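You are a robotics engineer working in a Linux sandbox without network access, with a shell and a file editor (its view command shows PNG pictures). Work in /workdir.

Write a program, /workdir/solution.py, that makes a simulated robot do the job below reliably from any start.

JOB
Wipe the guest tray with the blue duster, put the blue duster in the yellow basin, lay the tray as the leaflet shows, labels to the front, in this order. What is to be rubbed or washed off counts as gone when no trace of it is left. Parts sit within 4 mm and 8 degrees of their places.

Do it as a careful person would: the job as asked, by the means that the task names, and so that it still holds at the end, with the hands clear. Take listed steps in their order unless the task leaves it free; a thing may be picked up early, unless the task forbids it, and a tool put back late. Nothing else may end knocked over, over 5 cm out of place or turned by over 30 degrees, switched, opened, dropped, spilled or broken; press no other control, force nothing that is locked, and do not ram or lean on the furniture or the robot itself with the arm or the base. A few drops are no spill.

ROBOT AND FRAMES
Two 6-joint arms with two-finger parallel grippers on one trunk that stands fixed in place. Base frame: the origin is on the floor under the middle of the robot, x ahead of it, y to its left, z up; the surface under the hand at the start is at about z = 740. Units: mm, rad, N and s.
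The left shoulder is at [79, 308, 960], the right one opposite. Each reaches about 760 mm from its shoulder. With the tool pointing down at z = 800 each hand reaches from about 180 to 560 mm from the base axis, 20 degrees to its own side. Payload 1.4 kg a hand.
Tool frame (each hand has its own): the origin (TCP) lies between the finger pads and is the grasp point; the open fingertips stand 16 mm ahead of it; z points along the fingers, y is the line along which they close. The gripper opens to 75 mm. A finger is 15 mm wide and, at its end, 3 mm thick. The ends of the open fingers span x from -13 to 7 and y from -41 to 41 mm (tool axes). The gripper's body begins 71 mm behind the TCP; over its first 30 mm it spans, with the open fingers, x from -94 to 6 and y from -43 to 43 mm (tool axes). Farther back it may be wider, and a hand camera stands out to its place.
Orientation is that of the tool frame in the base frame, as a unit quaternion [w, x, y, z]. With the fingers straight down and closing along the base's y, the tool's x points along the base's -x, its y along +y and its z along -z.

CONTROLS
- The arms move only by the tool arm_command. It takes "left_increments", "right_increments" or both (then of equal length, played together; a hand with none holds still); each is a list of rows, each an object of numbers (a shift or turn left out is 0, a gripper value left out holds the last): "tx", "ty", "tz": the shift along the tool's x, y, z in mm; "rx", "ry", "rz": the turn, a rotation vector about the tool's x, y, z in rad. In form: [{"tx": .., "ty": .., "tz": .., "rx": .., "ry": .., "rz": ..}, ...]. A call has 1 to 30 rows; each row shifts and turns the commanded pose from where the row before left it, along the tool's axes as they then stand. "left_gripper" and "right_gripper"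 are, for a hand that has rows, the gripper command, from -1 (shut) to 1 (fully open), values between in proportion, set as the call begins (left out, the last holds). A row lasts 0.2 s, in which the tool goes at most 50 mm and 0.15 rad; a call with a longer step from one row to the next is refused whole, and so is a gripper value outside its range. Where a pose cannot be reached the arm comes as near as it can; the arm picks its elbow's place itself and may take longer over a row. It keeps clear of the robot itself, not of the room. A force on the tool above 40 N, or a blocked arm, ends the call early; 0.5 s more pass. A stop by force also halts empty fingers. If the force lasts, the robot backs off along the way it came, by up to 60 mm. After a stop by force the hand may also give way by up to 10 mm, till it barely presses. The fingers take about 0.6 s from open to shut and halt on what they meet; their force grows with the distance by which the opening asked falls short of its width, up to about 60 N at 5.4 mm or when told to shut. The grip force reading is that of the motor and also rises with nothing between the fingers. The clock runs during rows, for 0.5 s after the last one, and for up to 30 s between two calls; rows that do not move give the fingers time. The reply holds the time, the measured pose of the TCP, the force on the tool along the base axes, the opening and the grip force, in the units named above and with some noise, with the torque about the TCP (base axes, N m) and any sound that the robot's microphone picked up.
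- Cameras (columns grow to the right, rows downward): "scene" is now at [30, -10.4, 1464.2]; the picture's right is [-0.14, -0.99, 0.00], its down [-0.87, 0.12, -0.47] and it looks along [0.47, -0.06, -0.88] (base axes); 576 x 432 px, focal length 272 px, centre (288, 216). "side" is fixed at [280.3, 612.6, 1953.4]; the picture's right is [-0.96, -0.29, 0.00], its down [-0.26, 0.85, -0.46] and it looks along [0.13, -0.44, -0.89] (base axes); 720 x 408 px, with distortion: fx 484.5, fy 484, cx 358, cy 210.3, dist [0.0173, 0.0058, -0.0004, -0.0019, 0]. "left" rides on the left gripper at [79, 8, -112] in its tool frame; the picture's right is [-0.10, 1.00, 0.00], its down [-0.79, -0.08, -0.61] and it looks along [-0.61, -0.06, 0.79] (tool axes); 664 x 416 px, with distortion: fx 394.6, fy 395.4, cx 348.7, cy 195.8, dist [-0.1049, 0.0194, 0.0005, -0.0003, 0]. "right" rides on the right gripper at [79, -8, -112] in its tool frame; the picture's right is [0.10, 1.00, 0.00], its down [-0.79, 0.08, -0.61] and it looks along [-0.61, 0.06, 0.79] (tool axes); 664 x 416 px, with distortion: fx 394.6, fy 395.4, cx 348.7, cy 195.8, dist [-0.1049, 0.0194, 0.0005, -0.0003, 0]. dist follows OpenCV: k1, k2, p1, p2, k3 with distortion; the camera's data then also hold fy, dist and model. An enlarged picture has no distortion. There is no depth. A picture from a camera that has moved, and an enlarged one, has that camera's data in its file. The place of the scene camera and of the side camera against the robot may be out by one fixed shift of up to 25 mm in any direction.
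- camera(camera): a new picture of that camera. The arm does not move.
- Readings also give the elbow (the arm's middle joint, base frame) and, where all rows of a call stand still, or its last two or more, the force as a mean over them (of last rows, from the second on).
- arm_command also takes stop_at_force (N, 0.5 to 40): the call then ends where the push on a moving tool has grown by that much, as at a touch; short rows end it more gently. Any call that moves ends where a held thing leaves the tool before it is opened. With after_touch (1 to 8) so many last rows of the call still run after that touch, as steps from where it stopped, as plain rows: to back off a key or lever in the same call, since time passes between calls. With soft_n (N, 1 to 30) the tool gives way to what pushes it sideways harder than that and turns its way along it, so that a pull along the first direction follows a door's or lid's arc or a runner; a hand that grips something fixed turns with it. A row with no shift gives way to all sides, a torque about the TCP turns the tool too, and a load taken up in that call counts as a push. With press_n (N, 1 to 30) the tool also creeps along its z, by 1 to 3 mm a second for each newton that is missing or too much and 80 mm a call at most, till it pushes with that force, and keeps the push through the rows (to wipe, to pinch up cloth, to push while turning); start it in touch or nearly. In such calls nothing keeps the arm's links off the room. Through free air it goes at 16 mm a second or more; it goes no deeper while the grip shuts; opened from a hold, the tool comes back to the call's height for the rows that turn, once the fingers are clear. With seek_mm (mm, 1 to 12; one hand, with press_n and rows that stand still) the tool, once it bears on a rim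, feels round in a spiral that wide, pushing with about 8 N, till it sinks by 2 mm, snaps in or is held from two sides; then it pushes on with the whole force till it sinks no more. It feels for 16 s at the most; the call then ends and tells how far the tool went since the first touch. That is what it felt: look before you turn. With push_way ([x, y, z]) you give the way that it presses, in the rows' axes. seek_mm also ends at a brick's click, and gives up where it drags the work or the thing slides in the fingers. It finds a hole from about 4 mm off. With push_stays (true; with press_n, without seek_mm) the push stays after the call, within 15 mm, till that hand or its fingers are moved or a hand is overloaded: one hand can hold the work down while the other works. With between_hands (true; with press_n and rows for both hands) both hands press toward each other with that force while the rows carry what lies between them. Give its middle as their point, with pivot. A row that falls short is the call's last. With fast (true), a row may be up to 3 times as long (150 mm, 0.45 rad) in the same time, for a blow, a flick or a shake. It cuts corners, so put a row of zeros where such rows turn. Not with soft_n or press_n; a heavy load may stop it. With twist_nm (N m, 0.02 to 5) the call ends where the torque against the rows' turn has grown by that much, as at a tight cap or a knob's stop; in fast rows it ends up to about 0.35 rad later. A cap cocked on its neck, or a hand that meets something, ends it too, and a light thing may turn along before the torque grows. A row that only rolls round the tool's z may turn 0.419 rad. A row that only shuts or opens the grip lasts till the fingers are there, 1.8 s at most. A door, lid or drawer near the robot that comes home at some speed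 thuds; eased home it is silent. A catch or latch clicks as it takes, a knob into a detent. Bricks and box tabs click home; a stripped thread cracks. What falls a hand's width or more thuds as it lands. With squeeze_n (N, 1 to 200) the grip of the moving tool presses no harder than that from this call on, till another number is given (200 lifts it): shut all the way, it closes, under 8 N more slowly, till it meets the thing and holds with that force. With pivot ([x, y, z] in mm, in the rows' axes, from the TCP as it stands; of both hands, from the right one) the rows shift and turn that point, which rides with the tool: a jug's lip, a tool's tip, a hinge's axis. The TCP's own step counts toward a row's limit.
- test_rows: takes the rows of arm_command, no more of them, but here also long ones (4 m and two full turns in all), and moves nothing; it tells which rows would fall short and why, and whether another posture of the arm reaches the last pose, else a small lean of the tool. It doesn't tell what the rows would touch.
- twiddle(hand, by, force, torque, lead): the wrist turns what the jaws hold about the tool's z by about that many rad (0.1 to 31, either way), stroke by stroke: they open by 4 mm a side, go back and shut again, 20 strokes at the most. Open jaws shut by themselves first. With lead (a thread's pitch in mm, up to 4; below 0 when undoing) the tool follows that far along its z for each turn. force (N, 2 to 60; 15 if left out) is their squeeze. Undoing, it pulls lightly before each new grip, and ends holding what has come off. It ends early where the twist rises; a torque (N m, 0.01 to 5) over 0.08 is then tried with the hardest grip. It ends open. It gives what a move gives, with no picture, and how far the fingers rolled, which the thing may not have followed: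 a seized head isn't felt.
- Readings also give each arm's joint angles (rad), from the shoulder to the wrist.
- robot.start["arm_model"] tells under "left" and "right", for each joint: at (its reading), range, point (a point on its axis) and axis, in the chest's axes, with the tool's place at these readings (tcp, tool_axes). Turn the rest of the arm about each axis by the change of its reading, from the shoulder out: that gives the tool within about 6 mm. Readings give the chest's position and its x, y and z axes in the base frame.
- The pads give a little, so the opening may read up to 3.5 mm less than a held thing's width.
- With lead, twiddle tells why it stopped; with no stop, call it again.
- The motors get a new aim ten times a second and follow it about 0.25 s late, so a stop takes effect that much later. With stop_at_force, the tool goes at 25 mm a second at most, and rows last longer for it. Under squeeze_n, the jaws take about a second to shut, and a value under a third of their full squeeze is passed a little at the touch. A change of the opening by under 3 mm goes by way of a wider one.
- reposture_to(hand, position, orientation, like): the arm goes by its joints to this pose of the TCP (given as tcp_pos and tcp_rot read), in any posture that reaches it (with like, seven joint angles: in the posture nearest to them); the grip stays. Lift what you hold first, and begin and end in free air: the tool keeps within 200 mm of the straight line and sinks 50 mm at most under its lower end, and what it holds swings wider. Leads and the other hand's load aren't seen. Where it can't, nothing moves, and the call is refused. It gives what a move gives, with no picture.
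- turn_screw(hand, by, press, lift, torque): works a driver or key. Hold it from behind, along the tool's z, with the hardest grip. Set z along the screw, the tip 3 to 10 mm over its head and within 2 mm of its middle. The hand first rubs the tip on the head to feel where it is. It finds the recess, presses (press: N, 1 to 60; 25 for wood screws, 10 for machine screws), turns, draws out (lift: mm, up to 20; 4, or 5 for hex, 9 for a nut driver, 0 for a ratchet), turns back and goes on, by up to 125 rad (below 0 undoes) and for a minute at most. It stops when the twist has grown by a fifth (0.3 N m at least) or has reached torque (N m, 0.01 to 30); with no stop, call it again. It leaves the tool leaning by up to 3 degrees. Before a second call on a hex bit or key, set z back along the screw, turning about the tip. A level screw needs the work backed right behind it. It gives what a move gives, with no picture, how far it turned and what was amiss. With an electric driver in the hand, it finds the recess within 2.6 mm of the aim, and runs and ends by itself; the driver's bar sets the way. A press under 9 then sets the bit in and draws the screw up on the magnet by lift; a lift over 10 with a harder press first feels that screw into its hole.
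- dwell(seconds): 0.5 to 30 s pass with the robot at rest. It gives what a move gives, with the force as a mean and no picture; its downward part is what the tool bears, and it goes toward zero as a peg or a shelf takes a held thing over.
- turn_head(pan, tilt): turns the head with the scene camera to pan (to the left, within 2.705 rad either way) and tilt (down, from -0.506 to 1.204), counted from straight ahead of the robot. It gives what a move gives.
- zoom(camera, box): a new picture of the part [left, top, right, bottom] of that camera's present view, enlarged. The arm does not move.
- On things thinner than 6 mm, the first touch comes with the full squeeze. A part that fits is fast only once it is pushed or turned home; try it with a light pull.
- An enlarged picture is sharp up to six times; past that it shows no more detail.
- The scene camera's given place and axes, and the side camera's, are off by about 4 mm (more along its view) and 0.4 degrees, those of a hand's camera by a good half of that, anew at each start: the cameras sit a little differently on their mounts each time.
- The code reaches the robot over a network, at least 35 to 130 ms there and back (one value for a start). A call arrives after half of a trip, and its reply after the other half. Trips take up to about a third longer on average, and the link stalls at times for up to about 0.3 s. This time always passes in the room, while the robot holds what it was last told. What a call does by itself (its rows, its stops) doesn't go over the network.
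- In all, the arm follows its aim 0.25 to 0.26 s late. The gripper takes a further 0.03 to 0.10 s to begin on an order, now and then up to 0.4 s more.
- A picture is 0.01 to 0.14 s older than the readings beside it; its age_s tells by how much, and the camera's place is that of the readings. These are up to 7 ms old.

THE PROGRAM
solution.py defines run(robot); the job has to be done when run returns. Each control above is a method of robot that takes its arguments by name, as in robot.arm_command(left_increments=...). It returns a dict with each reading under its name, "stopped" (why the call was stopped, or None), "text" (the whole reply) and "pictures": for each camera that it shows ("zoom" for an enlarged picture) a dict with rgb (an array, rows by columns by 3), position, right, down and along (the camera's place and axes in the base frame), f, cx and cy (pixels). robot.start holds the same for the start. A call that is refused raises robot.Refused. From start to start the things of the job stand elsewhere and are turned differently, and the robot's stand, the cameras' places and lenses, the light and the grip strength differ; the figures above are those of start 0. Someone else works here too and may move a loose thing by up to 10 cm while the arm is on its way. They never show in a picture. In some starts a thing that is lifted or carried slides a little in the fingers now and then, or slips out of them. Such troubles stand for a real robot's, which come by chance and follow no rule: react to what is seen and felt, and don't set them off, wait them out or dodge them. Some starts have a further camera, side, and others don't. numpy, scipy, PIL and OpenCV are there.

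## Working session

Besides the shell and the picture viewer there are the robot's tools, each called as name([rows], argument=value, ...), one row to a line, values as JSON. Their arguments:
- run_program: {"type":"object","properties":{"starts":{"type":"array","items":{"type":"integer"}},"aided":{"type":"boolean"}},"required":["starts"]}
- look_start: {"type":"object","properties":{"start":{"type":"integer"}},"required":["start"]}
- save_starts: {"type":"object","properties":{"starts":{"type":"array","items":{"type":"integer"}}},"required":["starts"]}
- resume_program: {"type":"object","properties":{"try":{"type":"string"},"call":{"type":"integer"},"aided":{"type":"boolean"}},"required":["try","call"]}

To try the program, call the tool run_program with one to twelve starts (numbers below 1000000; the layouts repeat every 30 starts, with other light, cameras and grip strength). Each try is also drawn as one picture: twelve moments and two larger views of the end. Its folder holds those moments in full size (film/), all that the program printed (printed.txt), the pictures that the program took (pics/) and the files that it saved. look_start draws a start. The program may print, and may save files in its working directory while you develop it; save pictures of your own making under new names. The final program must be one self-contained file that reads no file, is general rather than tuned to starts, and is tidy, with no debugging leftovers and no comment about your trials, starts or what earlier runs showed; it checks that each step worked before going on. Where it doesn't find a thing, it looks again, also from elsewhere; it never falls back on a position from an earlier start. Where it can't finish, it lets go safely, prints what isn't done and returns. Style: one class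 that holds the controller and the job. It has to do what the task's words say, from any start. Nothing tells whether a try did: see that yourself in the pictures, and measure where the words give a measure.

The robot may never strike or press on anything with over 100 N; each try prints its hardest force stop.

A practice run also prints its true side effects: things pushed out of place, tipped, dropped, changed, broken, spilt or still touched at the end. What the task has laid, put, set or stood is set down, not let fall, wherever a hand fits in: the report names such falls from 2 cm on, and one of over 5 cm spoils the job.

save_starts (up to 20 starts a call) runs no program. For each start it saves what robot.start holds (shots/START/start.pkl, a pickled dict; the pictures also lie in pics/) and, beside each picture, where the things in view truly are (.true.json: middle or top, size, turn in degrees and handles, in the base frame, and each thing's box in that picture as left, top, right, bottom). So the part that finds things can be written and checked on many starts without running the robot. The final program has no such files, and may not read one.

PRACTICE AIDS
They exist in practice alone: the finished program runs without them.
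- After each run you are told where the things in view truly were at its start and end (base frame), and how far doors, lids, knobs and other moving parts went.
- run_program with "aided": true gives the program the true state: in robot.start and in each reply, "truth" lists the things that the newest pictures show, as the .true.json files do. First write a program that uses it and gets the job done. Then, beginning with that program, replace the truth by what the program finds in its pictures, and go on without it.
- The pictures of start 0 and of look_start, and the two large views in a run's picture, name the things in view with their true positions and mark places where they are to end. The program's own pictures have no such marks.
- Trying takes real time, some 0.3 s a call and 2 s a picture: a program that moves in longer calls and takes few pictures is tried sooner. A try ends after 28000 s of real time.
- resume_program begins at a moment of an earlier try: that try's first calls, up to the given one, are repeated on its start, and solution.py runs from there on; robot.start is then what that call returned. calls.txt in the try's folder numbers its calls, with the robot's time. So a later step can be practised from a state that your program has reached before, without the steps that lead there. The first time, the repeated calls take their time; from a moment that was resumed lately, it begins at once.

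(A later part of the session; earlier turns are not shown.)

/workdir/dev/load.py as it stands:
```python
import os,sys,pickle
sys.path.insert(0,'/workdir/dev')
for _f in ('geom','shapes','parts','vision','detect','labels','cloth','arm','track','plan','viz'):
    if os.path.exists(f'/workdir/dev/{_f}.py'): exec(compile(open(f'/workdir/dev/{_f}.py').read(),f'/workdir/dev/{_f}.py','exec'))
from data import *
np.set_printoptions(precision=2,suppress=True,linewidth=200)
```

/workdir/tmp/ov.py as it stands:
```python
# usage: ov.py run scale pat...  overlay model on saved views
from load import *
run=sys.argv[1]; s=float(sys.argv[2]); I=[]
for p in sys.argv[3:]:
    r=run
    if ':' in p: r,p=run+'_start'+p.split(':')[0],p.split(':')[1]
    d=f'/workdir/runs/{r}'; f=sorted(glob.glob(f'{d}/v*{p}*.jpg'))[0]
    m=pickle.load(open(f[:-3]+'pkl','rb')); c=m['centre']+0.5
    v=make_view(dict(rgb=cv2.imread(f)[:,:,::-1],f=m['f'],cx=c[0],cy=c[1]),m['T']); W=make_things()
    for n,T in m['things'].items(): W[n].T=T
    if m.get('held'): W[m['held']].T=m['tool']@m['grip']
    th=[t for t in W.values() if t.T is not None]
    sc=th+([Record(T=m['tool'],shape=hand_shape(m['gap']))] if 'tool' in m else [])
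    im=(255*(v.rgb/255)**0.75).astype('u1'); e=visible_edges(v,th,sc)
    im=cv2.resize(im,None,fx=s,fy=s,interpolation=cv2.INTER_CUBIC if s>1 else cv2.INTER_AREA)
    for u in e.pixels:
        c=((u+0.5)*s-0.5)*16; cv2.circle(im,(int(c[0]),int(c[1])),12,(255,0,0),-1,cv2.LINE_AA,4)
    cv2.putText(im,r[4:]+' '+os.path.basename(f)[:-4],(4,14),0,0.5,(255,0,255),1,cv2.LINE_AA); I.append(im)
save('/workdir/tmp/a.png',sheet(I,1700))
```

View /workdir/tmp/a.png

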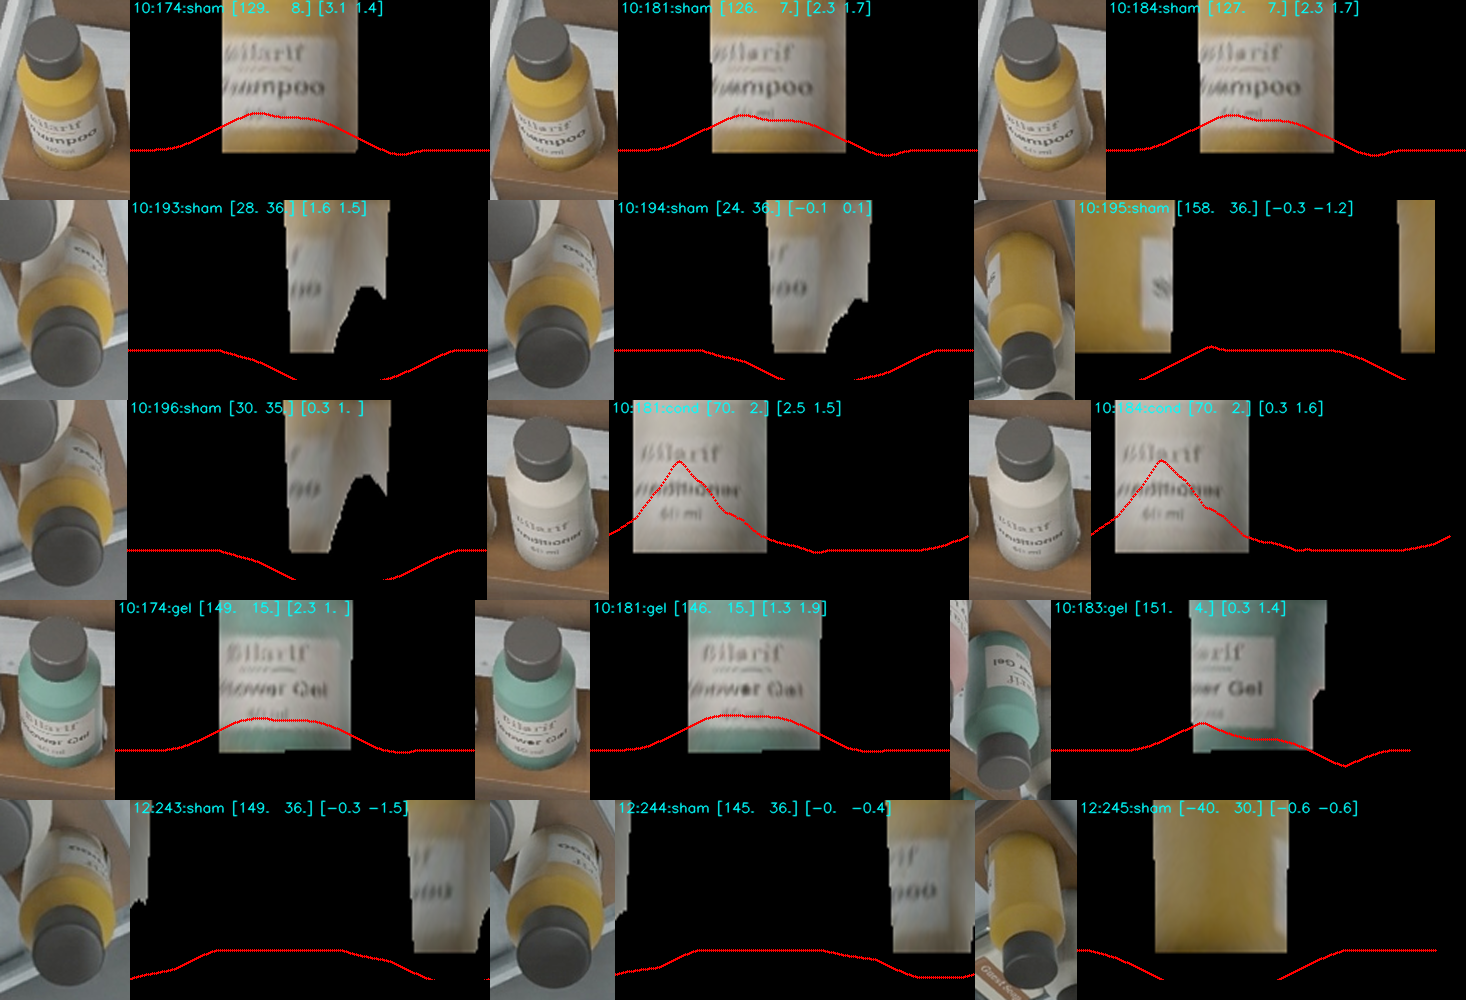

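```bash
cd /workdir; for s in 1 2 8; do echo "=== $s"; python3 tmp/tr.py 019 $s | sed 's/ op[0-9/]*//g' | grep -v "^[0-9]* \(CONDITIONER\|SHOWER GEL\|SHAMPOO\|BODY LOTION\): \(S \)\?\(V \)*\(OK\|T.lay[^]]*] Txv[0-9]* NOT\[[ -]*[0-9]\.\)" | sed 's/\(OK\)\[[^]]*\] [0-9.]*/OK/'; done
```

```text
=== 1
S 
9 CARTON RACK: T[lay L c1.4 w40 tilt10] P[lay] OKv009 
44 BOTTLE STAND: T[lay L c1.3 w52 tilt0] P[lay] OKv014 
74 SOAP DISH: T[lay L c3.7 w58 tilt20] P[lay] OKv021 
127 BACK COASTER: T[lay R c1.9 w60 tilt0] P[lay] OKv030 
174 FRONT COASTER: T[lay R c8.4 w60 tilt55] P[lay] ixv033 S P[lay] ixv035 S P[lay] ixv040 S P[aside] ixv042 S P[aside] ixv044 S F(back coasterv045) P[aside] ixv046 GIVEBACK NOT[179.7 384.6 -4 ] 2.7v047 
285 FRONT COASTER: S F(back coasterv048) T[lay R c8.4 w6 tilt55] P[lay] ixv052 S P[lay] ixv055 S P[lay] ixv058 S P[aside] NOT[-68.5 -29.1 0 ] 2.6v061 
376 FRONT COASTER: T[lay L c3.4 w60 tilt0] P[lay] OKv066 S 
412 VANITY KIT: T[lay L c0.0 w22 tilt0] P[lay] ex E OKv082 
552 SHOWER CAP: T[lay L c0.9 w22 tilt5] P[lay] ex ex ex E OKv107 
779 DENTAL KIT: V T[lay L c0.6 w22 tilt20] Txv109 NOT[ 1.2 153 -9 ] 76.6v109 
793 DENTAL KIT: S T[lay L c0.7 w22 tilt20] P[lay] ex ex ex E OKv137 S 
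1056 CONDITIONER: V T[lay L c0.0 w35 tilt0] Txv141 NOT[-135.9 15 -9 ] 166.0v141 
1075 CONDITIONER: S V T[lay L c0.0 w35 tilt0] Txv145 NOT[-135.6 15 -9 ] 164.7v145 
1098 CONDITIONER: S T[lay L c0.0 w35 tilt0] P[lay] ixv150 P[aside] NOT[-317.3 -99.9 -9 ] 159.2v152 
1150 CONDITIONER: V T[lay L c0.0 w35 tilt0] P[lay] ixv156 S P[lay] ixv162 P[lay] ixv164 P[aside] NOT[-316.7 -99.6 -9 ] 156.9v166 
1266 CONDITIONER: V T[lay L c0.0 w35 tilt0] P[lay] ixv175 P[lay] ixv177 P[aside] NOT[-316.6 -101.6 -9 ] 157.3v179 
1373 CONDITIONER: V T[lay L c0.0 w35 tilt0] P[lay] <<ng left the tool; the commanded pose is now the measured one>> F(conditionerv182) 
1398 CONDITIONER: S T[lay L c0.0 w35 tilt0] P[lay] E OKv192 
1486 SHOWER GEL: T[lay L c0.0 w35 tilt0] P[lay] <<ng left the tool; the commanded pose is now the measured one>> F(shower gelv194) 
1504 SHOWER GEL: S T[lay L c0.0 w35 tilt0] P[lay] E OKv204 
1592 SHAMPOO: V V T[aside L c5.0 w35 tilt40] P[aside] NOT[-228.8 -119.3 -9 ] 172.2v210 
1631 SHAMPOO: V T[lay L c0.0 w35 tilt0] P[lay] E NOT[ 0.4 -2.4 0 ] 2.4v220 
1727 BODY LOTION: T[lay L c0.6 w35 tilt5] P[lay] E OKv230 S 
1814 SOAP: T[aside L c5.9 w38 tilt20] P[aside] NOT[-370.1 -20.7 -8 ] 12.0v235 
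1842 SOAP: T[lay L c2.5 w58 tilt15] P[lay] <<ng left the tool; the commanded pose is now the measured one>> P[lay] F(soapv237) 
1864 SOAP: S T[lay L c2.5 w58 tilt15] P[lay] OKv243 
1905 BACK GLASS: T[lay R c0.1 w53 tilt5] P[lay] E OKv252 
1980 FRONT GLASS: T[lay L c1.5 w53 tilt30] P[lay] ixv255 S P[lay] ixv262 S P[lay] E OKv270 S 
2144 SHOWER GEL: T[lay L c0.0 w35 tilt0] P[lay] <<ng left the tool; the commanded pose is now the measured one>> F(shower gelv273) 
2164 SHOWER GEL: S V V T[lay L c0.0 w35 tilt0] P[lay] E NOT[-0.1 -0.9 0 ] 2.2v285 
2290 BACK COVER: T[lay R c2.0 w59 tilt30] F(back coverv290) sxv290 Txv290 
2302 BACK COVER: S T[lay R c2.7 w59 tilt35] F(back coverv293) sxv293 Txv293 
2324 BACK COVER: S LYINGv294 T[aside R c4.1 w59 tilt0] P[aside] NOT[317.9 168 -49.2] 0.8v298 
2357 BACK COVER: T[aside R c4.1 w59 tilt0] Txv299 NOT[317.9 168 -49.2] 0.8v299 
2364 BACK COVER: S T[aside R c4.1 w59 tilt0] P[aside] NOT[317.8 168 -49.2] 0.8v304 
2399 BACK COVER: T[aside R c4.1 w59 tilt0] P[aside] NOT[317.8 168 -49.2] 0.8v308 
2422 BACK COVER: T[aside R c4.1 w59 tilt0] P[aside] NOT[317.8 168 -49.2] 0.8v312 
2445 BACK COVER: T[aside R c4.1 w59 tilt0] P[aside] NOT[317.8 168 -49.2] 0.8v316 
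2468 BACK COVER: T[aside R c4.1 w59 tilt0] P[aside] NOT[317.8 168 -49.2] 0.8v320 
2492 FRONT COVER: T[lay R c0.6 w59 tilt0] P[lay] E F(front coverv329) sxv329 
2566 FRONT COVER: S OKv330 S 
2585 BODY LOTION: T[lay L c0.0 w35 tilt0] P[lay] E NOT[ 0.9 -0.9 0 ] 7.6v340 
=== 2
S 
10 CARTON RACK: T[aside L c10.9 w40 tilt23] Txv006 NOT[-310.8 260.4 -4 ] 23.2v006 
35 CARTON RACK: S T[aside L c11.3 w40 tilt24] Txv008 NOT[-305.8 247.2 -4 ] 23.2v008 
49 CARTON RACK: T[aside L c10.6 w40 tilt22] P[aside] NOT[-426.7 -47.2 -4 ] 1.6v012 
75 CARTON RACK: T[lay L c1.1 w40 tilt0] P[lay] OKv019 
122 BOTTLE STAND: T[lay L c1.3 w52 tilt0] P[lay] OKv024 
152 SOAP DISH: T[lay L c2.5 w58 tilt10] P[lay] OKv029 
183 BACK COASTER: T[lay R c3.1 w6 tilt15] P[lay] OKv039 
233 FRONT COASTER: T[lay R c1.9 w60 tilt0] P[lay] OKv046 S 
286 VANITY KIT: T[lay L c0.1 w22 tilt5] P[lay] E OKv056 
370 SHOWER CAP: S T[lay L c0.4 w22 tilt10] P[lay] E OKv066 
456 DENTAL KIT: T[lay L c0.9 w22 tilt20] P[lay] ex ex ex ex ex P[lay] ex ex ex ex ex P[aside] NOT[-279.4 -111.2 -9 ] 93.1v124 
1006 DENTAL KIT: T[lay L c0.0 w22 tilt0] P[lay] E OKv133 S 
1094 CONDITIONER: V T[lay L c0.0 w35 tilt0] P[lay] ixv143 P[aside] NOT[-316.3 -43.8 -9 ] 123.6v145 
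1185 CONDITIONER: V T[lay L c0.0 w35 tilt0] P[lay] ixv154 P[aside] NOT[-314.3 -44.4 -9 ] 122.5v156 
1274 CONDITIONER: V T[lay L c0.0 w35 tilt0] P[lay] ixv165 P[aside] NOT[-314.9 -44 -9 ] 122.4v167 
1357 CONDITIONER: V T[lay L c0.0 w35 tilt0] P[lay] E NOT[-0.4 -3.6 0 ] 6.7v177 
1445 CONDITIONER: V T[lay L c0.0 w35 tilt0] P[lay] E OKv187 
1532 SHOWER GEL: T[lay L c1.4 w35 tilt25] P[lay] ixv191 S P[lay] ixv193 S P[lay] ixv198 S P[aside] NOT[-361.7 -23.8 -9 ] 30.3v201 
1654 SHOWER GEL: T[lay L c0.0 w35 tilt0] P[lay] E OKv210 
1731 SHAMPOO: S T[lay L c0.0 w35 tilt5] P[lay] E OKv220 
1821 BODY LOTION: V T[lay L c0.0 w35 tilt0] P[lay] E OKv226 S 
1912 CONDITIONER: T[lay R c0.6 w35 tilt20] Txv234 OKv234 
1953 SOAP: T[lay L c5.0 w38 tilt0] P[lay] OKv244 
2004 BACK GLASS: T[lay R c0.1 w53 tilt5] P[lay] E OKv253 
2083 FRONT GLASS: T[lay R c0.0 w53 tilt0] P[lay] E OKv262 S 
2161 SHOWER GEL: T[lay L c0.0 w35 tilt0] P[lay] E NOT[ 0.1 -1 0 ] 2.3v272 
2257 SHAMPOO: T[lay L c0.0 w35 tilt0] P[lay] ixv278 S P[aside] NOT[-332.5 -83.8 -9 ] 112.4v281 
2308 SHAMPOO: T[lay L c0.0 w35 tilt0] P[lay] E NOT[-1.4 -2.6 0 ] 130.4v290 
2404 SHOWER GEL: T[lay L c0.0 w35 tilt5] P[lay] E OKv301 
2496 BACK COVER: T[lay R c9.4 w59 tilt55] F(back coverv305) sxv305 Txv305 
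2508 BACK COVER: S T[lay R c9.4 w59 tilt55] F(back coverv308) sxv308 Txv308 
2527 BACK COVER: S V T[lay R c10.4 w59 tilt55] Txv311 NOT[251.2 400.5 -78.2] 1.1v311 
2547 BACK COVER: T[aside R c13.8 w59 tilt56] F(back coverv313) sxv313 Txv313 
2559 BACK COVER: S V T[lay R c9.9 w59 tilt55] F(back coverv317) sxv317 Txv317 
2585 BACK COVER: S V T[lay R c10.3 w59 tilt55] Txv320 NOT[249.7 401.7 -78.2] 1.1v320 
2606 BACK COVER: T[aside R c14.1 w59 tilt56] F(back coverv322) sxv322 Txv322 
2618 BACK COVER: S 
2627 BACK COVER: S 
2634 FRONT COVER: T[lay R c0.8 w59 tilt10] P[lay] E OKv331 S 
2706 SHOWER GEL: V T[lay L c0.0 w35 tilt5] Txv335 OKv335 
2740 SHAMPOO: S T[lay L c0.0 w35 tilt0] P[lay] ixv342 P[aside] NOT[-332.4 -77 -9 ] 115.4v344 
2795 SHAMPOO: T[lay L c0.0 w35 tilt0] P[lay] E OKv350 
2866 SHOWER GEL: V T[lay L c0.1 w35 tilt5] P[lay] E OKv362 S 
=== 8
S 
9 CARTON RACK: T[lay L c1.1 w40 tilt0] P[lay] OKv009 
47 BOTTLE STAND: T[lay L c1.7 w52 tilt10] P[lay] OKv014 
79 SOAP DISH: T[lay L c4.8 w58 tilt35] P[lay] NOT[-3.3 0.5 -0 ] 0.6v020 
118 SOAP DISH: T[lay L c3.2 w58 tilt0] P[lay] OKv025 
146 BACK COASTER: T[lay R c1.9 w60 tilt0] P[lay] OKv033 
183 FRONT COASTER: T[lay R c1.9 w60 tilt0] P[lay] OKv040 S 
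225 VANITY KIT: T[lay L c0.4 w22 tilt0] P[lay] E OKv050 
307 SHOWER CAP: T[aside L c6.1 w45 tilt40] P[aside] ixv053 S P[aside] ixv055 S P[aside] NOT[-297 -144.7 -9 ] 46.8v058 
361 SHOWER CAP: T[lay L c1.0 w22 tilt15] P[lay] E OKv066 
428 DENTAL KIT: T[lay L c0.0 w22 tilt0] P[lay] ex E OKv078 S 
542 CONDITIONER: T[lay L c0.0 w35 tilt0] P[lay] E OKv088 
621 SHOWER GEL: V T[aside L c3.7 w35 tilt25] Txv090 NOT[-273.5 246.9 -9 ] 161.7v090 
635 SHOWER GEL: S V T[aside L c3.7 w35 tilt25] Txv093 NOT[-273.5 247.1 -9 ] 161.3v093 
656 SHOWER GEL: S V T[aside L c3.7 w35 tilt25] P[aside] NOT[-255.7 -64.6 -9 ] 164.5v099 
698 SHOWER GEL: V T[lay L c0.0 w35 tilt0] P[lay] ixv108 S P[lay] ixv111 S P[lay] ixv115 P[aside] NOT[-255.1 -63.1 -9 ] 136.3v117 
853 SHOWER GEL: V T[lay L c0.0 w35 tilt0] P[lay] E NOT[ 0.3 -2.9 0 ] 13.2v127 
936 SHOWER GEL: V T[lay L c0.0 w35 tilt0] P[lay] E OKv137 
1024 SHAMPOO: T[lay L c0.0 w35 tilt0] P[lay] ixv145 P[lay] ixv146 P[aside] NOT[-161 -62.2 -9 ] 2.1v148 
1117 SHAMPOO: T[lay L c0.0 w35 tilt0] P[lay] ixv152 P[aside] NOT[-159.9 -61.8 -9 ] 2.8v154 
1162 SHAMPOO: T[lay L c0.0 w35 tilt0] P[lay] ixv160 P[aside] NOT[-159 -64.5 -9 ] 4.1v162 
1222 SHAMPOO: T[lay L c0.0 w35 tilt0] P[lay] ixv167 P[aside] NOT[-159.7 -64.8 -9 ] 4.3v169 
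1277 SHAMPOO: T[lay L c0.0 w35 tilt0] P[lay] ixv174 P[aside] NOT[-160.6 -62.9 -9 ] 4.9v176 
1332 SHAMPOO: T[lay L c0.0 w35 tilt0] P[lay] ixv181 P[aside] NOT[-159.4 -65 -9 ] 5.6v183 
1386 SHAMPOO: T[lay L c0.0 w35 tilt0] P[lay] ixv188 P[aside] NOT[-158.8 -65.5 -9 ] 6.4v190 
1440 SHAMPOO: T[lay L c0.0 w35 tilt0] P[lay] ixv195 P[lay] ixv196 P[aside] NOT[-157.6 -64.9 -9 ] 7.9v198 
1501 SHAMPOO: T[lay L c0.0 w35 tilt0] P[lay] ixv204 P[aside] NOT[-159.7 -65.3 -9 ] 7.8v206 
1564 BODY LOTION: T[lay L c0.2 w35 tilt15] P[lay] E OKv215 S 
1654 SOAP: T[lay L c6.3 w38 tilt30] P[lay] NOT[6.5 3 0 ] 1.5v223 
1718 SOAP: T[lay L c6.0 w58 tilt30] Txv224 NOT[6.3 3.3 0 ] 1.0v224 
1727 SOAP: T[aside R c10.7 w58 tilt24] Txv226 NOT[6.9 2.2 0 ] 1.5v226 
1746 SOAP: S T[lay L c5.8 w58 tilt30] P[lay] NOT[-4.2 2.3 0 ] 1.4v234 
1817 SOAP: T[aside L c3.0 w35 tilt0] P[aside] NOT[-4.2 2.3 0 ] 1.4v238 
1847 SOAP: T[aside L c3.0 w35 tilt0] P[aside] NOT[-4.2 2.3 0 ] 1.4v242 
1874 SOAP: T[aside L c3.0 w35 tilt0] P[aside] NOT[-4.2 2.3 0 ] 1.4v246 
1902 SOAP: T[aside L c3.0 w35 tilt0] P[aside] NOT[-4.2 2.3 0 ] 1.4v250 
1931 SOAP: T[aside L c3.0 w35 tilt0] P[aside] NOT[-4.2 2.3 0 ] 1.4v254 
1959 BACK GLASS: T[lay R c1.5 w53 tilt30] P[lay] E OKv263 
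2033 FRONT GLASS: S T[lay R c1.5 w53 tilt30] Txv266 NOT[-15.8 253.4 -8 ] 0.8v266 
2055 FRONT GLASS: S T[lay R c1.5 w53 tilt30] Txv268 NOT[-12.6 254.2 -8 ] 0.8v268 
2072 FRONT GLASS: S T[lay R c1.5 w53 tilt30] Txv270 NOT[-12.5 254.3 -8 ] 0.8v270 
2088 FRONT GLASS: S T[lay R c1.5 w53 tilt30] Txv273 NOT[-12.3 254 -8 ] 0.8v273 
2107 FRONT GLASS: S T[lay R c1.5 w53 tilt30] Txv276 NOT[-12.4 254.1 -8 ] 0.8v276 
2127 FRONT GLASS: S T[lay R c1.5 w53 tilt30] P[lay] E OKv286 S 
2270 BACK COVER: T[lay R c0.6 w59 tilt0] P[lay] E F(back coverv304) sxv304 
2345 BACK COVER: S OKv305 
2352 FRONT COVER: T[lay R c4.2 w59 tilt35] P[lay] ex ixv314 P[lay] ixv316 S P[lay] ixv318 S F(shower gelv319) P[aside] NOT[383.8 96.7 -78.2] 0.8v321 
2491 FRONT COVER: T[lay R c0.6 w59 tilt0] P[lay] E OKv327 S
```

```bash
cd /workdir; g(){ grep -A2 "look v$2" runs/019_start$1/trace.txt | cut -c1-130 | grep -v "#"; }; g 3 081; g 3 082; g 10 236; g 10 238; g 1 289; g 1 290; g 2 304; g 2 305; g 12 284; ./py ../tmp/ov.py 019 0.85 3:081 3:082 10:236 10:238 1:289 1:290 2:304 2:305 12:284
```

```text
  look v081_left_conditioner <sup 0.81 n32 [ 1.8 -2.4  7.7] [ -5. -14.  -3.]> 
   fit conditioner <sup 0.80 n108 [3.3 0.6 0. ] [-0.  0. -0.]>
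   label conditioner [17.  2.]
  look v082_left_conditioner <sup 0.00 n0 [0. 0. 0.] [0. 0. 0.]> 
   fit conditioner <sup 0.37 n55 [7.  1.6 0. ] [-0.  0. -0.]>
   fit conditioner <sup 0.47 n55 [9.5 2.4 0. ] [-0.  0.  0.]>
  look v236_right_front_glass <sup 0.94 n18 [1.  2.2 3. ] [-2. -7.  7.]> 
   fit front glass <sup 0.28 n143 [12.1 -1.5  0. ] [0. 0. 0.]>
   fit front glass <sup 0.30 n143 [14.  -1.8  0. ] [-0. -0. -0.]>
  look v238_right_front_glass <sup 0.96 n17 [0.9 2.1 2.8] [-1. -6.  6.]> 
   fit front glass <sup 0.31 n143 [10.6 -1.6  0. ] [0. 0. 0.]>
 take -> False
  look v289_right_back_cover <sup 0.00 n0 [0. 0. 0.] [0. 0. 0.]> 
   fit back cover <sup 0.77 n76 [-0.2 -1.2  0. ] [-0. -0.  0.]>
  look v290_right_back_cover <sup 0.17 n30 [-0.2 -2.3 -0.7] [-3. -1. -1.]> 
   fit back cover <sup 0.01 n40 [-0.2 -0.1 -0. ] [ 0. -0.  0.]>
   fit back cover <sup 0.40 n47 [25.5 -6.4  0. ] [-0. -0. -0.]>
  look v304_right_back_cover <sup 0.85 n38 [2.5 0.5 7.7] [  4. -17.  -0.]> 
   fit back cover <sup 0.72 n76 [ 2.9 -2.6  0. ] [ 0. -0.  0.]>
  look v305_right_back_cover <sup 0.00 n0 [0. 0. 0.] [0. 0. 0.]> 
   fit back cover <sup 0.22 n71 [3.7 4.9 0. ] [0. 0. 0.]>
   fit back cover <sup 0.30 n71 [6.6 9.  0. ] [0. 0. 0.]>
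  look v284_right_back_cover <sup 0.67 n417 [-0.6  0.3  0. ] [-0.  1.  0.]> 
   fit back cover <sup 0.34 n73 [ 0.4 -1.1  0. ] [ 0. -0.  0.]>
   fit back cover <sup 0.34 n73 [ 0.4 -1.1  0. ] [ 0. -0.  0.]>
```

View /workdir/tmp/a.png

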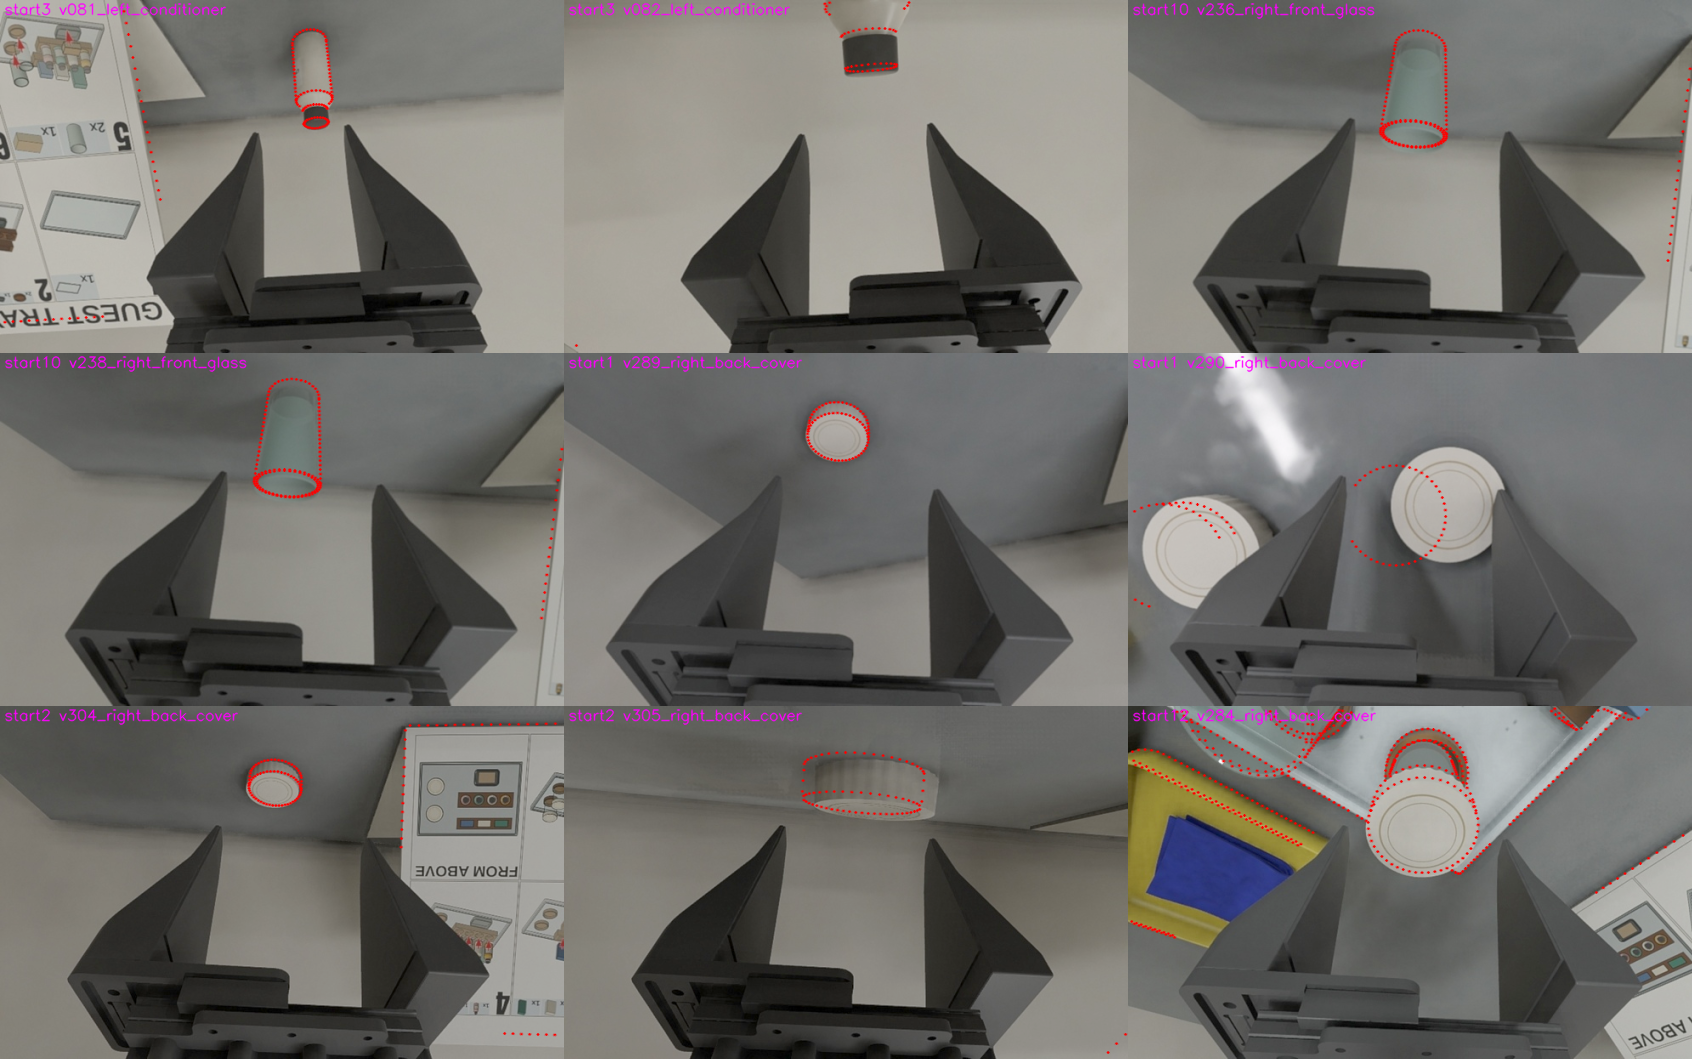

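```bash
cd /workdir; grep -B3 -A1 "look v290\|look v293" runs/019_start1/trace.txt | cut -c1-200; for s in 0 5 6; do echo "=== $s"; python3 tmp/tr.py 019 $s | sed 's/ op[0-9/]*//g' | grep -v "^[0-9]* \(CONDITIONER\|SHOWER GEL\|SHAMPOO\|BODY LOTION\): \(S \)\?\(V \)*\(OK\|T.lay[^]]*] Txv[0-9]* NOT\[[ -]*[0-9]\.\)" | sed 's/\(OK\)\[[^]]*\] [0-9.]*/OK/; s/ex ex ex ex ex/ex5/g; s/P\[lay\]/P/g; s/T\[lay /T[/g; s/ tilt/ t/g' | grep -v "T\[[LR] c[0-2][^]]*\] P E\? \?OK"; done
```

```text
  look v289_right_back_cover <sup 0.00 n0 [0. 0. 0.] [0. 0. 0.]> 
   fit back cover <sup 0.77 n76 [-0.2 -1.2  0. ] [-0. -0.  0.]>
  #1439 1539.3 arm right_g=1.0 right_i=22 tcp [ 654. -303.  794.] lag [-13.  38.   9.  20.  12.  -3.] F [-4.7, 1.1, 3.9] gap 72.4 
  look v290_right_back_cover <sup 0.17 n30 [-0.2 -2.3 -0.7] [-3. -1. -1.]> 
   fit back cover <sup 0.01 n40 [-0.2 -0.1 -0. ] [ 0. -0.  0.]>
--
  look v292_right_back_cover <sup 0.00 n0 [0. 0. 0.] [0. 0. 0.]> 
   fit back cover <sup 0.84 n76 [-1.6 -1.7  0. ] [-0. -0.  0.]>
  #1457 1559.9 arm right_g=1.0 right_i=23 tcp [ 645. -301.  779.] lag [-11.  41. -50.  23.  22.  -4.] F [-3.5, 2.4, 0.5] gap 72.5 
  look v293_right_back_cover <sup 0.71 n31 [ 4.8 -2.2  0.8] [ -7. -11.  -2.]> 
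   fit back cover <sup 0.26 n48 [6.  3.5 0. ] [ 0.  0. -0.]>
=== 0
S 
10 CARTON RACK: T[L c5.1 w40 t30] F(carton rackv006) sxv006 Txv006 
29 CARTON RACK: S T[L c5.4 w40 t45] Txv009 NOT[ -97 -534.1 -4 ] 82.6v009 
52 CARTON RACK: S F(carton rackv010) F(vanity kitv010) V T[L c4.9 w40 t45] P ixv015 S P ixv017 S P F(carton rackv021) sxv021 
141 CARTON RACK: S F(vanity kitv022) V V T[R c6.0 w40 t5] P OKv034 
270 SOAP DISH: T[L c5.8 w4 t40] P ixv044 S P ixv046 S P OKv052 
435 VANITY KIT: V F(vanity kitv068) sxv068 
444 VANITY KIT: S 
452 VANITY KIT: S 
459 VANITY KIT: S 
466 VANITY KIT: S 
473 VANITY KIT: S 
480 VANITY KIT: S 
487 VANITY KIT: S 
494 VANITY KIT: S 
501 SHOWER CAP: V T[aside L c5.2 w22 t40] P[aside] NOT[ 54.3 -157.2 -5 ] 136.0v081 
535 SHOWER CAP: T[R c0.4 w45 t0] P ex5 P ex5 P ex5 P[aside] NOT[126.2 348.1 -9 ] 178.8v149 
1133 SHOWER CAP: T[R c0.4 w45 t0] P ex5 P ex5 P ex5 P[aside] NOT[124.4 350.3 -8.9] 178.1v226 
1815 SHOWER CAP: T[R c0.4 w45 t0] P ex5 P ex5 P ex5 P[aside] NOT[125.7 349 -8.9] 178.4v300 
2483 SHOWER CAP: T[R c0.4 w45 t0] P ex5 P ex5 P ex5 P[aside] NOT[128.3 349.6 -8.8] 179.2v372 
3112 SHOWER CAP: T[R c0.4 w45 t0] P ex5 P ex5 P ex5 P[aside] NOT[128.3 347.7 -8.8] 178.7v452 
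3845 SHOWER CAP: T[R c0.4 w45 t0] P ex5 P ex5 P ex5 P[aside] NOT[130.6 345.7 -8.8] 179.0v527 
4538 SHOWER CAP: T[R c0.4 w45 t0] P ex5 P ex5 P ex5 P[aside] NOT[128.8 346.7 -8.7] 178.5v621 
5442 SHOWER CAP: T[R c0.4 w45 t0] P ex5 P ex5 P ex5 P[aside] NOT[133.1 345.6 -8.7] 178.7v715 
6345 DENTAL KIT: T[aside L c3.4 w22 t0] P[aside] NOT[ 176.5 -163.7 -4.7] 12.1v719 
6637 SHAMPOO: V T[aside L c3.5 w35 t0] P[aside] NOT[ 235.1 -178.2 -9 ] 10.6v754 
6670 SHAMPOO: T[R c0.5 w35 t20] Txv755 NOT[ 235.3 -178 -9 ] 10.5v755 
6680 SHAMPOO: S T[R c0.6 w35 t20] Txv757 NOT[ 235.2 -177.9 -9 ] 10.8v757 
6698 SHAMPOO: S T[R c0.5 w35 t20] P ixv761 S P ixv763 S P ixv770 P[aside] NOT[115.7 411.8 -9 ] 54.9v772 
6831 SHAMPOO: T[R c0.5 w35 t20] P[aside] NOT[114.3 412.4 -9 ] 54.6v776 
6862 SHAMPOO: T[R c0.5 w35 t20] P[aside] NOT[116.8 411.9 -9 ] 53.8v780 
6892 SHAMPOO: T[R c0.5 w35 t20] P ixv788 P[aside] NOT[115.3 410.7 -9 ] 56.3v790 
6977 SHAMPOO: V T[R c0.5 w35 t20] P[aside] NOT[115.8 411.8 -9 ] 53.8v795 
7014 SHAMPOO: T[R c0.5 w35 t20] P[aside] NOT[119.4 409.7 -9 ] 54.3v799 
7153 SOAP: T[aside L c6.2 w38 t25] F(soapv812) sxv812 Txv812 
7162 SOAP: S V F(soapv814) sxv814 LYINGv822 V F(soapv823) sxv823 
7226 SOAP: S V V F(soapv826) sxv826 
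7249 SOAP: S V V F(soapv829) sxv829 
7272 SOAP: S 
7280 SOAP: S 
7287 SOAP: S 
7294 SOAP: S 
7301 SOAP: S 
7308 BACK GLASS: T[R c0.1 w53 t5] Txv835 NOT[-257.4 143 -8 ] 0.8v835 
7315 BACK GLASS: S T[R c0.1 w53 t5] Txv837 NOT[-257.3 143 -8 ] 0.8v837 
7329 BACK GLASS: S T[R c0.1 w53 t5] P E NOT[ 5.6 4.5 -0 ] 0.0v847 
7411 BACK GLASS: T[R c0.0 w53 t0] P ixv850 S P E OKv855 
7477 FRONT GLASS: T[R c4.4 w53 t50] F(front glassv857) sxv857 Txv857 
7489 FRONT GLASS: S T[R c4.4 w53 t50] P ex ixv868 S F(dental kitv869) P E NOT[ 0.3 -6.9 0 ] 0.0v876 
7768 CONDITIONER: V V T[R c0.2 w35 t15] P ixv894 P E NOT[-0.1 -0.3 -0 ] 1.1v901 
7916 BACK COVER: T[R c0.6 w59 t0] P E F(back coverv917) sxv917 
7994 BACK COVER: S OKv918 
8005 FRONT COVER: T[R c1.2 w59 t20] P ex5 P ex E OKv960 S 
=== 5
S 
9 CARTON RACK: T[L c3.6 w40 t35] P OKv011 
63 BOTTLE STAND: T[L c3.2 w52 t15] P OKv016 
95 SOAP DISH: T[L c5.0 w58 t35] P NOT[ 3.2 -0.2 -0 ] 0.2v023 
138 SOAP DISH: T[L c3.3 w4 t0] P OKv028 
224 FRONT COASTER: T[R c6.5 w60 t50] P NOT[ 3.2 3.4 -0 ] 0.0v043 
252 FRONT COASTER: T[R c3.4 w60 t0] P OKv049 S 
288 VANITY KIT: T[L c3.1 w22 t35] P ex E OKv065 
425 SHOWER CAP: S T[L c2.6 w45 t20] P ex ex ex E OKv093 
686 DENTAL KIT: V T[aside L c3.5 w22 t5] P[aside] NOT[ 282.7 -259.9 -9 ] 136.3v098 
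720 DENTAL KIT: T[R c0.5 w22 t20] P ex5 P ex5 P ex5 P[aside] NOT[125.9 323.9 -9 ] 73.3v180 
1476 DENTAL KIT: T[R c0.5 w22 t20] P ex5 P ex E NOT[ 5.5 2 -0 ] 0.7v218 
1815 DENTAL KIT: T[R c0.5 w22 t20] P ex5 P ex5 P ex E OKv283 S 
2432 CONDITIONER: V T[L c0.5 w35 t10] P ex P[aside] NOT[ 240.1 -172.7 -9 ] 107.5v300 
2565 CONDITIONER: V T[L c0.4 w35 t10] P E NOT[-1.5 0.6 0 ] 2.5v310 
2739 SHAMPOO: T[L c4.4 w24 t60] P ixv323 S P ixv325 S P[aside] NOT[ 285.3 -178.2 -9 ] 18.7v328 
2800 SHAMPOO: T[aside L c4.2 w35 t0] P[aside] <<ng left the tool; the commanded pose is now the measured one>> F(shampoov330) 
2819 SHAMPOO: S V T[aside L c4.3 w35 t0] P[aside] NOT[ 287.8 -181.1 -9 ] 51.0v336 
2861 SHAMPOO: T[R c1.3 w35 t25] P[aside] NOT[102.2 403.1 -9 ] 22.7v340 
2891 SHAMPOO: T[R c1.4 w35 t25] P ixv344 S F(back coverv345) P ixv348 S P ixv354 P[aside] NOT[147.5 404.3 -9 ] 23.2v356 
3208 CONDITIONER: V V T[R c0.5 w35 t20] P E NOT[-0.5 0.6 0 ] 0.0v387 
3375 SOAP: T[aside L c5.9 w58 t20] P[aside] NOT[ 199.7 -464 -8 ] 45.8v400 
3404 SOAP: T[L c2.5 w58 t15] P NOT[0.5 2.9 0 ] 0.1v407 
3462 SOAP: T[L c6.5 w58 t15] P NOT[2.6 3.1 0 ] 0.6v414 
3518 SOAP: T[aside R c4.4 w53 t35] P[aside] NOT[2.6 3.1 0 ] 0.6v418 
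3546 SOAP: T[aside L c3.0 w53 t0] Txv419 NOT[2.6 3.1 0 ] 0.6v419 
3556 SOAP: T[aside L c3.0 w53 t0] P[aside] <<ng left the tool; the commanded pose is now the measured one>> F(front glassv421) NOT[2.6 3.1 0 ] 0.6v421 
3573 SOAP: T[aside R c5.8 w53 t50] Txv423 OKv423 
3586 BACK GLASS: T[R c5.2 w53 t55] F(back glassv424) sxv424 Txv424 
3595 BACK GLASS: S T[R c4.4 w53 t50] Txv437 NOT[-437.3 148.3 -8 ] 1.1v437 
3674 BACK GLASS: S T[R c4.5 w53 t50] F(back glassv452) sxv452 Txv452 
3756 BACK GLASS: S LYINGv453 T[aside R c5.7 w59 t30] Txv466 NOT[-413.6 142.7 18.3] 3.9v466 
3832 BACK GLASS: S T[aside R c5.8 w59 t30] P[aside] NOT[-413.6 142.7 18.3] 3.9v471 
3867 BACK GLASS: T[aside R c4.1 w59 t5] P[aside] F(front coverv475) sxv475 NOT[-413.6 142.7 18.3] 3.9v475 
3894 BACK GLASS: T[aside R c4.0 w59 t0] P[aside] NOT[-413.6 142.7 18.3] 3.9v479 
3919 BACK GLASS: T[aside R c4.0 w59 t0] P[aside] NOT[-413.6 142.7 18.3] 3.9v483 
3943 BACK GLASS: T[aside R c4.0 w59 t0] P[aside] NOT[-413.6 142.7 18.3] 3.9v487 
3966 FRONT GLASS: S 
3977 FRONT GLASS: S 
3987 FRONT GLASS: S 
3997 FRONT GLASS: S 
4007 FRONT GLASS: S 
4017 FRONT GLASS: S 
4027 FRONT GLASS: S 
4037 FRONT GLASS: S 
4047 FRONT GLASS: S S 
4103 SHOWER GEL: S V V T[L c0.3 w35 t15] P ixv508 P E NOT[-0.8 0.3 0 ] 0.1v512 
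4200 SHAMPOO: V V T[R c1.3 w35 t25] P ixv518 P ixv519 P E OKv526 S S S S S
=== 6
S 
9 CARTON RACK: T[L c1.9 w40 t10] P[aside] NOT[ 82.1 -157.7 0 ] 13.9v008 
39 CARTON RACK: T[R c1.8 w40 t0] Txv012 NOT[ 78.2 -149.2 0 ] 14.8v012 
54 CARTON RACK: T[R c1.8 w40 t0] Txv013 NOT[ 79.9 -141.6 0 ] 14.8v013 
153 SOAP DISH: T[aside L c8.7 w4 t30] P[aside] NOT[-169.8 0.3 -4 ] 59.2v031 
179 SOAP DISH: T[L c2.1 w58 t5] Txv033 NOT[-170.8 0.5 -4 ] 59.8v033 
282 FRONT COASTER: T[R c1.9 w60 t0] F(front coasterv049) sxv049 Txv049 
366 VANITY KIT: T[aside L c3.9 w45 t20] P[aside] NOT[-169.7 -158.9 -9 ] 76.6v066 
481 SHOWER CAP: T[L c2.2 w22 t30] P <<ng left the tool; the commanded pose is now the measured one>> F(shower capv077) 
502 SHOWER CAP: S T[L c2.2 w22 t30] P ex E OKv093 
650 DENTAL KIT: T[L c1.4 w45 t10] P <<ng left the tool; the commanded pose is now the measured one>> F(dental kitv095) 
668 DENTAL KIT: S T[L c1.4 w45 t10] P ixv099 S P ixv101 S P ixv103 S P[aside] ixv105 S P[aside] NOT[-111.3 -158.2 -9 ] 88.8v108 
786 DENTAL KIT: T[R c0.1 w22 t10] P P ex5 P ex5 P[aside] NOT[585.5 -64 -9 ] 134.7v171 
1372 DENTAL KIT: T[R c0.1 w22 t5] P ex E OKv186 S F(front coasterv187) 
1516 SOAP DISH: T[L c3.5 w4 t10] P OKv194 
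1564 BACK COASTER: T[R c3.4 w60 t0] P OKv199 
1596 FRONT COASTER: T[R c3.4 w60 t0] P OKv204 S 
1634 CONDITIONER: T[L c0.2 w35 t15] P ixv208 S P ixv213 P E NOT[-1.3 -0.5 0 ] 0.0v220 
1778 CONDITIONER: V T[L c0.0 w35 t0] P E NOT[-0.3 -1.5 0 ] 3.7v230 
1997 SHOWER GEL: S V T[L c0.1 w35 t0] P ixv254 P ixv257 P ixv261 P[aside] NOT[-187.4 -63 -9 ] 65.7v263 
2320 BODY LOTION: V T[L c1.1 w24 t10] P E NOT[ 0.6 -2.3 0 ] 1.5v293 
2428 CONDITIONER: T[L c0.4 w35 t15] P ixv298 S P E OKv303 
2635 CONDITIONER: V V T[R c0.5 w35 t20] P ixv324 S P E OKv332 
2753 SHOWER GEL: V V T[R c0.5 w35 t20] P ixv337 S P E OKv341 S 
2949 SOAP: S T[aside L c8.1 w38 t25] P[aside] NOT[-189.8 38.3 -8 ] 151.2v360 
2985 SOAP: T[L c4.3 w38 t0] P[aside] NOT[-174.1 9.2 -8 ] 136.4v364 
3013 SOAP: T[L c4.3 w38 t0] P[aside] NOT[-174 8.4 -8 ] 136.5v368 
3040 SOAP: T[L c4.3 w38 t0] P[aside] NOT[-174.6 6.5 -8 ] 136.3v372 
3067 SOAP: T[L c4.3 w38 t0] P[aside] NOT[-174.6 7.1 -8 ] 136.4v376 
3094 SOAP: T[L c4.3 w38 t0] P OKv383 
3155 BACK GLASS: T[R c5.7 w53 t55] Txv384 NOT[164.5 392.7 -8 ] 0.8v384 
3165 BACK GLASS: T[R c6.0 w53 t60] F(back glassv386) sxv386 Txv386 
3177 BACK GLASS: S T[R c5.7 w53 t55] Txv388 NOT[164.5 394.2 -8 ] 0.8v388 
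3193 BACK GLASS: T[R c6.0 w53 t60] F(back glassv390) sxv390 Txv390 
3205 BACK GLASS: S LYINGv391 T[draw R c13.8 w51 t61] F(back glassv392) sxv392 Txv392 
3223 BACK GLASS: S LYINGv393 T[draw R c13.8 w51 t61] F(back glassv394) sxv394 Txv394 
3240 BACK GLASS: S V F(back glassv396) sxv396 
3322 BACK GLASS: S V F(back glassv410) sxv410 
3404 BACK GLASS: S V F(back glassv424) sxv424 
3486 FRONT GLASS: S T[R c0.0 w53 t0] P E NOT[ 1.8 -7.8 0 ] 0.0v444 
3599 SHAMPOO: V T[R c0.0 w35 t0] P ixv459 P ixv462 P[aside] NOT[-95.3 -56.1 -9 ] 6.8v464 
3709 SHAMPOO: T[R c0.0 w35 t0] P ixv468 P[aside] NOT[-94.5 -55.3 -9 ] 5.5v470 
3757 SHAMPOO: T[R c0.0 w35 t0] P ixv473 P ixv474 P[aside] NOT[-99.3 -54.1 -9 ] 3.8v476 
3802 SHAMPOO: V T[R c0.0 w35 t0] P ixv481 P ixv485 P ixv486 P[aside] NOT[-98.5 -53.5 -9 ] 4.9v488 S 
4038 FRONT COVER: T[R c0.6 w59 t0] Txv504 NOT[271.5 242.7 -78.2] 0.8v504 
4056 FRONT COVER: S T[R c0.6 w59 t0] Txv506 NOT[271.7 242 -78.2] 0.8v506 
4155 SHOWER GEL: T[L c0.1 w35 t10] P ex ex E S S S
```

```bash
cd /workdir; sed -n 2286,2322p runs/019_start1/trace.txt | cut -c1-170 | grep "#\|take("; grep "right_g=1.0" runs/019_start1/trace.txt | sed 's/.*gap//' | tr '\n' ' '; head -c 600 runs/019_start1/calls.txt; ls runs/019_start1/pics | head -4;  ls runs/019_start1/pics | wc -l; ls runs/019_start1/film; grep -h "out of reach\|kept clear\|itself" runs/019_start*/trace.txt | sed 's/.*gap [0-9.]* *//' | cut -c1-100 | sort | uniq -c | sort -rn | head
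```

```text
take( back cover <lay right cost 2.0 w59 op75/75 tilt30 to [438.  18. 818.]> )
  #1437 1534.2 arm right_i=29 tcp [ 570. -247.  904.] lag [ -3. -11.  52. -32.  17.   2.] F [1.9, -0.5, 1.4] gap 72.5 
  #1439 1539.3 arm right_g=1.0 right_i=22 tcp [ 654. -303.  794.] lag [-13.  38.   9.  20.  12.  -3.] F [-4.7, 1.1, 3.9] gap 72.4 
  #1441 1546.2 arm right_i=30 tcp [-139. -516.  957.] lag [-60.  63. -41. -27.   2.  10.] F [1.4, 1.5, -0.5] gap 72.5 
  #1442 1546.9 arm right_i=1 tcp [-157. -512.  947.] lag [ -9.  11. -14.  -9.  -4.   2.] F [1.0, 0.6, -0.7] gap 72.5 
take( back cover <lay right cost 2.7 w59 op75/75 tilt35 to [438.  18. 818.]> )
  #1455 1554.5 arm right_i=28 tcp [ 549. -234.  934.] lag [ -5.   4.  23. -26.  19.  -1.] F [-1.6, -0.5, -0.4] gap 72.5 
  #1457 1559.9 arm right_g=1.0 right_i=23 tcp [ 645. -301.  779.] lag [-11.  41. -50.  23.  22.  -4.] F [-3.5, 2.4, 0.5] gap 72.5 
 75.0   74.8   74.8   74.4   72.4   72.5   72.5   74.9   74.9   74.9   74.9   74.9   74.9   74.7   74.7   74.9   74.9   75.0   75.0   74.5  1 0.8 s reposture_to
2 5.3 s arm_command
3 6.1 s reposture_to
4 10.7 s arm_command
5 11.8 s turn_head
6 11.8 s camera
7 11.9 s zoom
8 11.9 s zoom
9 12.0 s zoom
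10 12.0 s zoom
11 12.1 s zoom
12 12.1 s zoom
13 12.2 s zoom
14 12.2 s zoom
15 12.3 s zoom
16 12.4 s zoom
17 12.4 s zoom
18 12.5 s zoom
19 22.5 s arm_command
20 23.8 s arm_command
21 23.9 s zoom
22 26.8 s arm_command
23 26.9 s zoom
24 29.8 s arm_command
25 29.9 s zoom
26 35.9 s arm_command
27 36.0 s zoom
28 38.1 s arm_command
29 38.2 s zoom
30 39.6 s arm_command
31 41.6 s arm_command
32 46.0 s arm_command
33 46.0 s zoom
34 47.1 s arm_com000_left.json
000_left.png
000_right.json
000_right.png
1376
00_0s.png
01_47s.png
02_102s.png
03_163s.png
04_273s.png
05_417s.png
06_646s.png
07_802s.png
08_988s.png
09_1220s.png
10_1504s.png
11_1808s.png
```

```bash
cd /workdir; ./py ../tmp/ov.py 019 0.85 1:288 1:290 1:293 0:100 0:068 0:067; grep -h "^  #" runs/019_start*/trace.txt | sed 's/.*gap [0-9.]* *//' | sed 's/[0-9.-]\+/N/g' | cut -c1-150 | sort | uniq -c | sort -rn | head -12
```

```text
  14988 
      8 stopped in row N (left hand): the held thing left the tool; the commanded pose is now the measured one stopped in row N (left hand): the held thing le
      1 stopped in row N (left hand): the held thing left the tool; the commanded pose is now the measured one heard: thud, thud stopped in row N (left hand):
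      1 stopped in row N (left hand): the held thing left the tool; the commanded pose is now the measured one heard: thud stopped in row N (left hand): the h
      1 heard: thud
```

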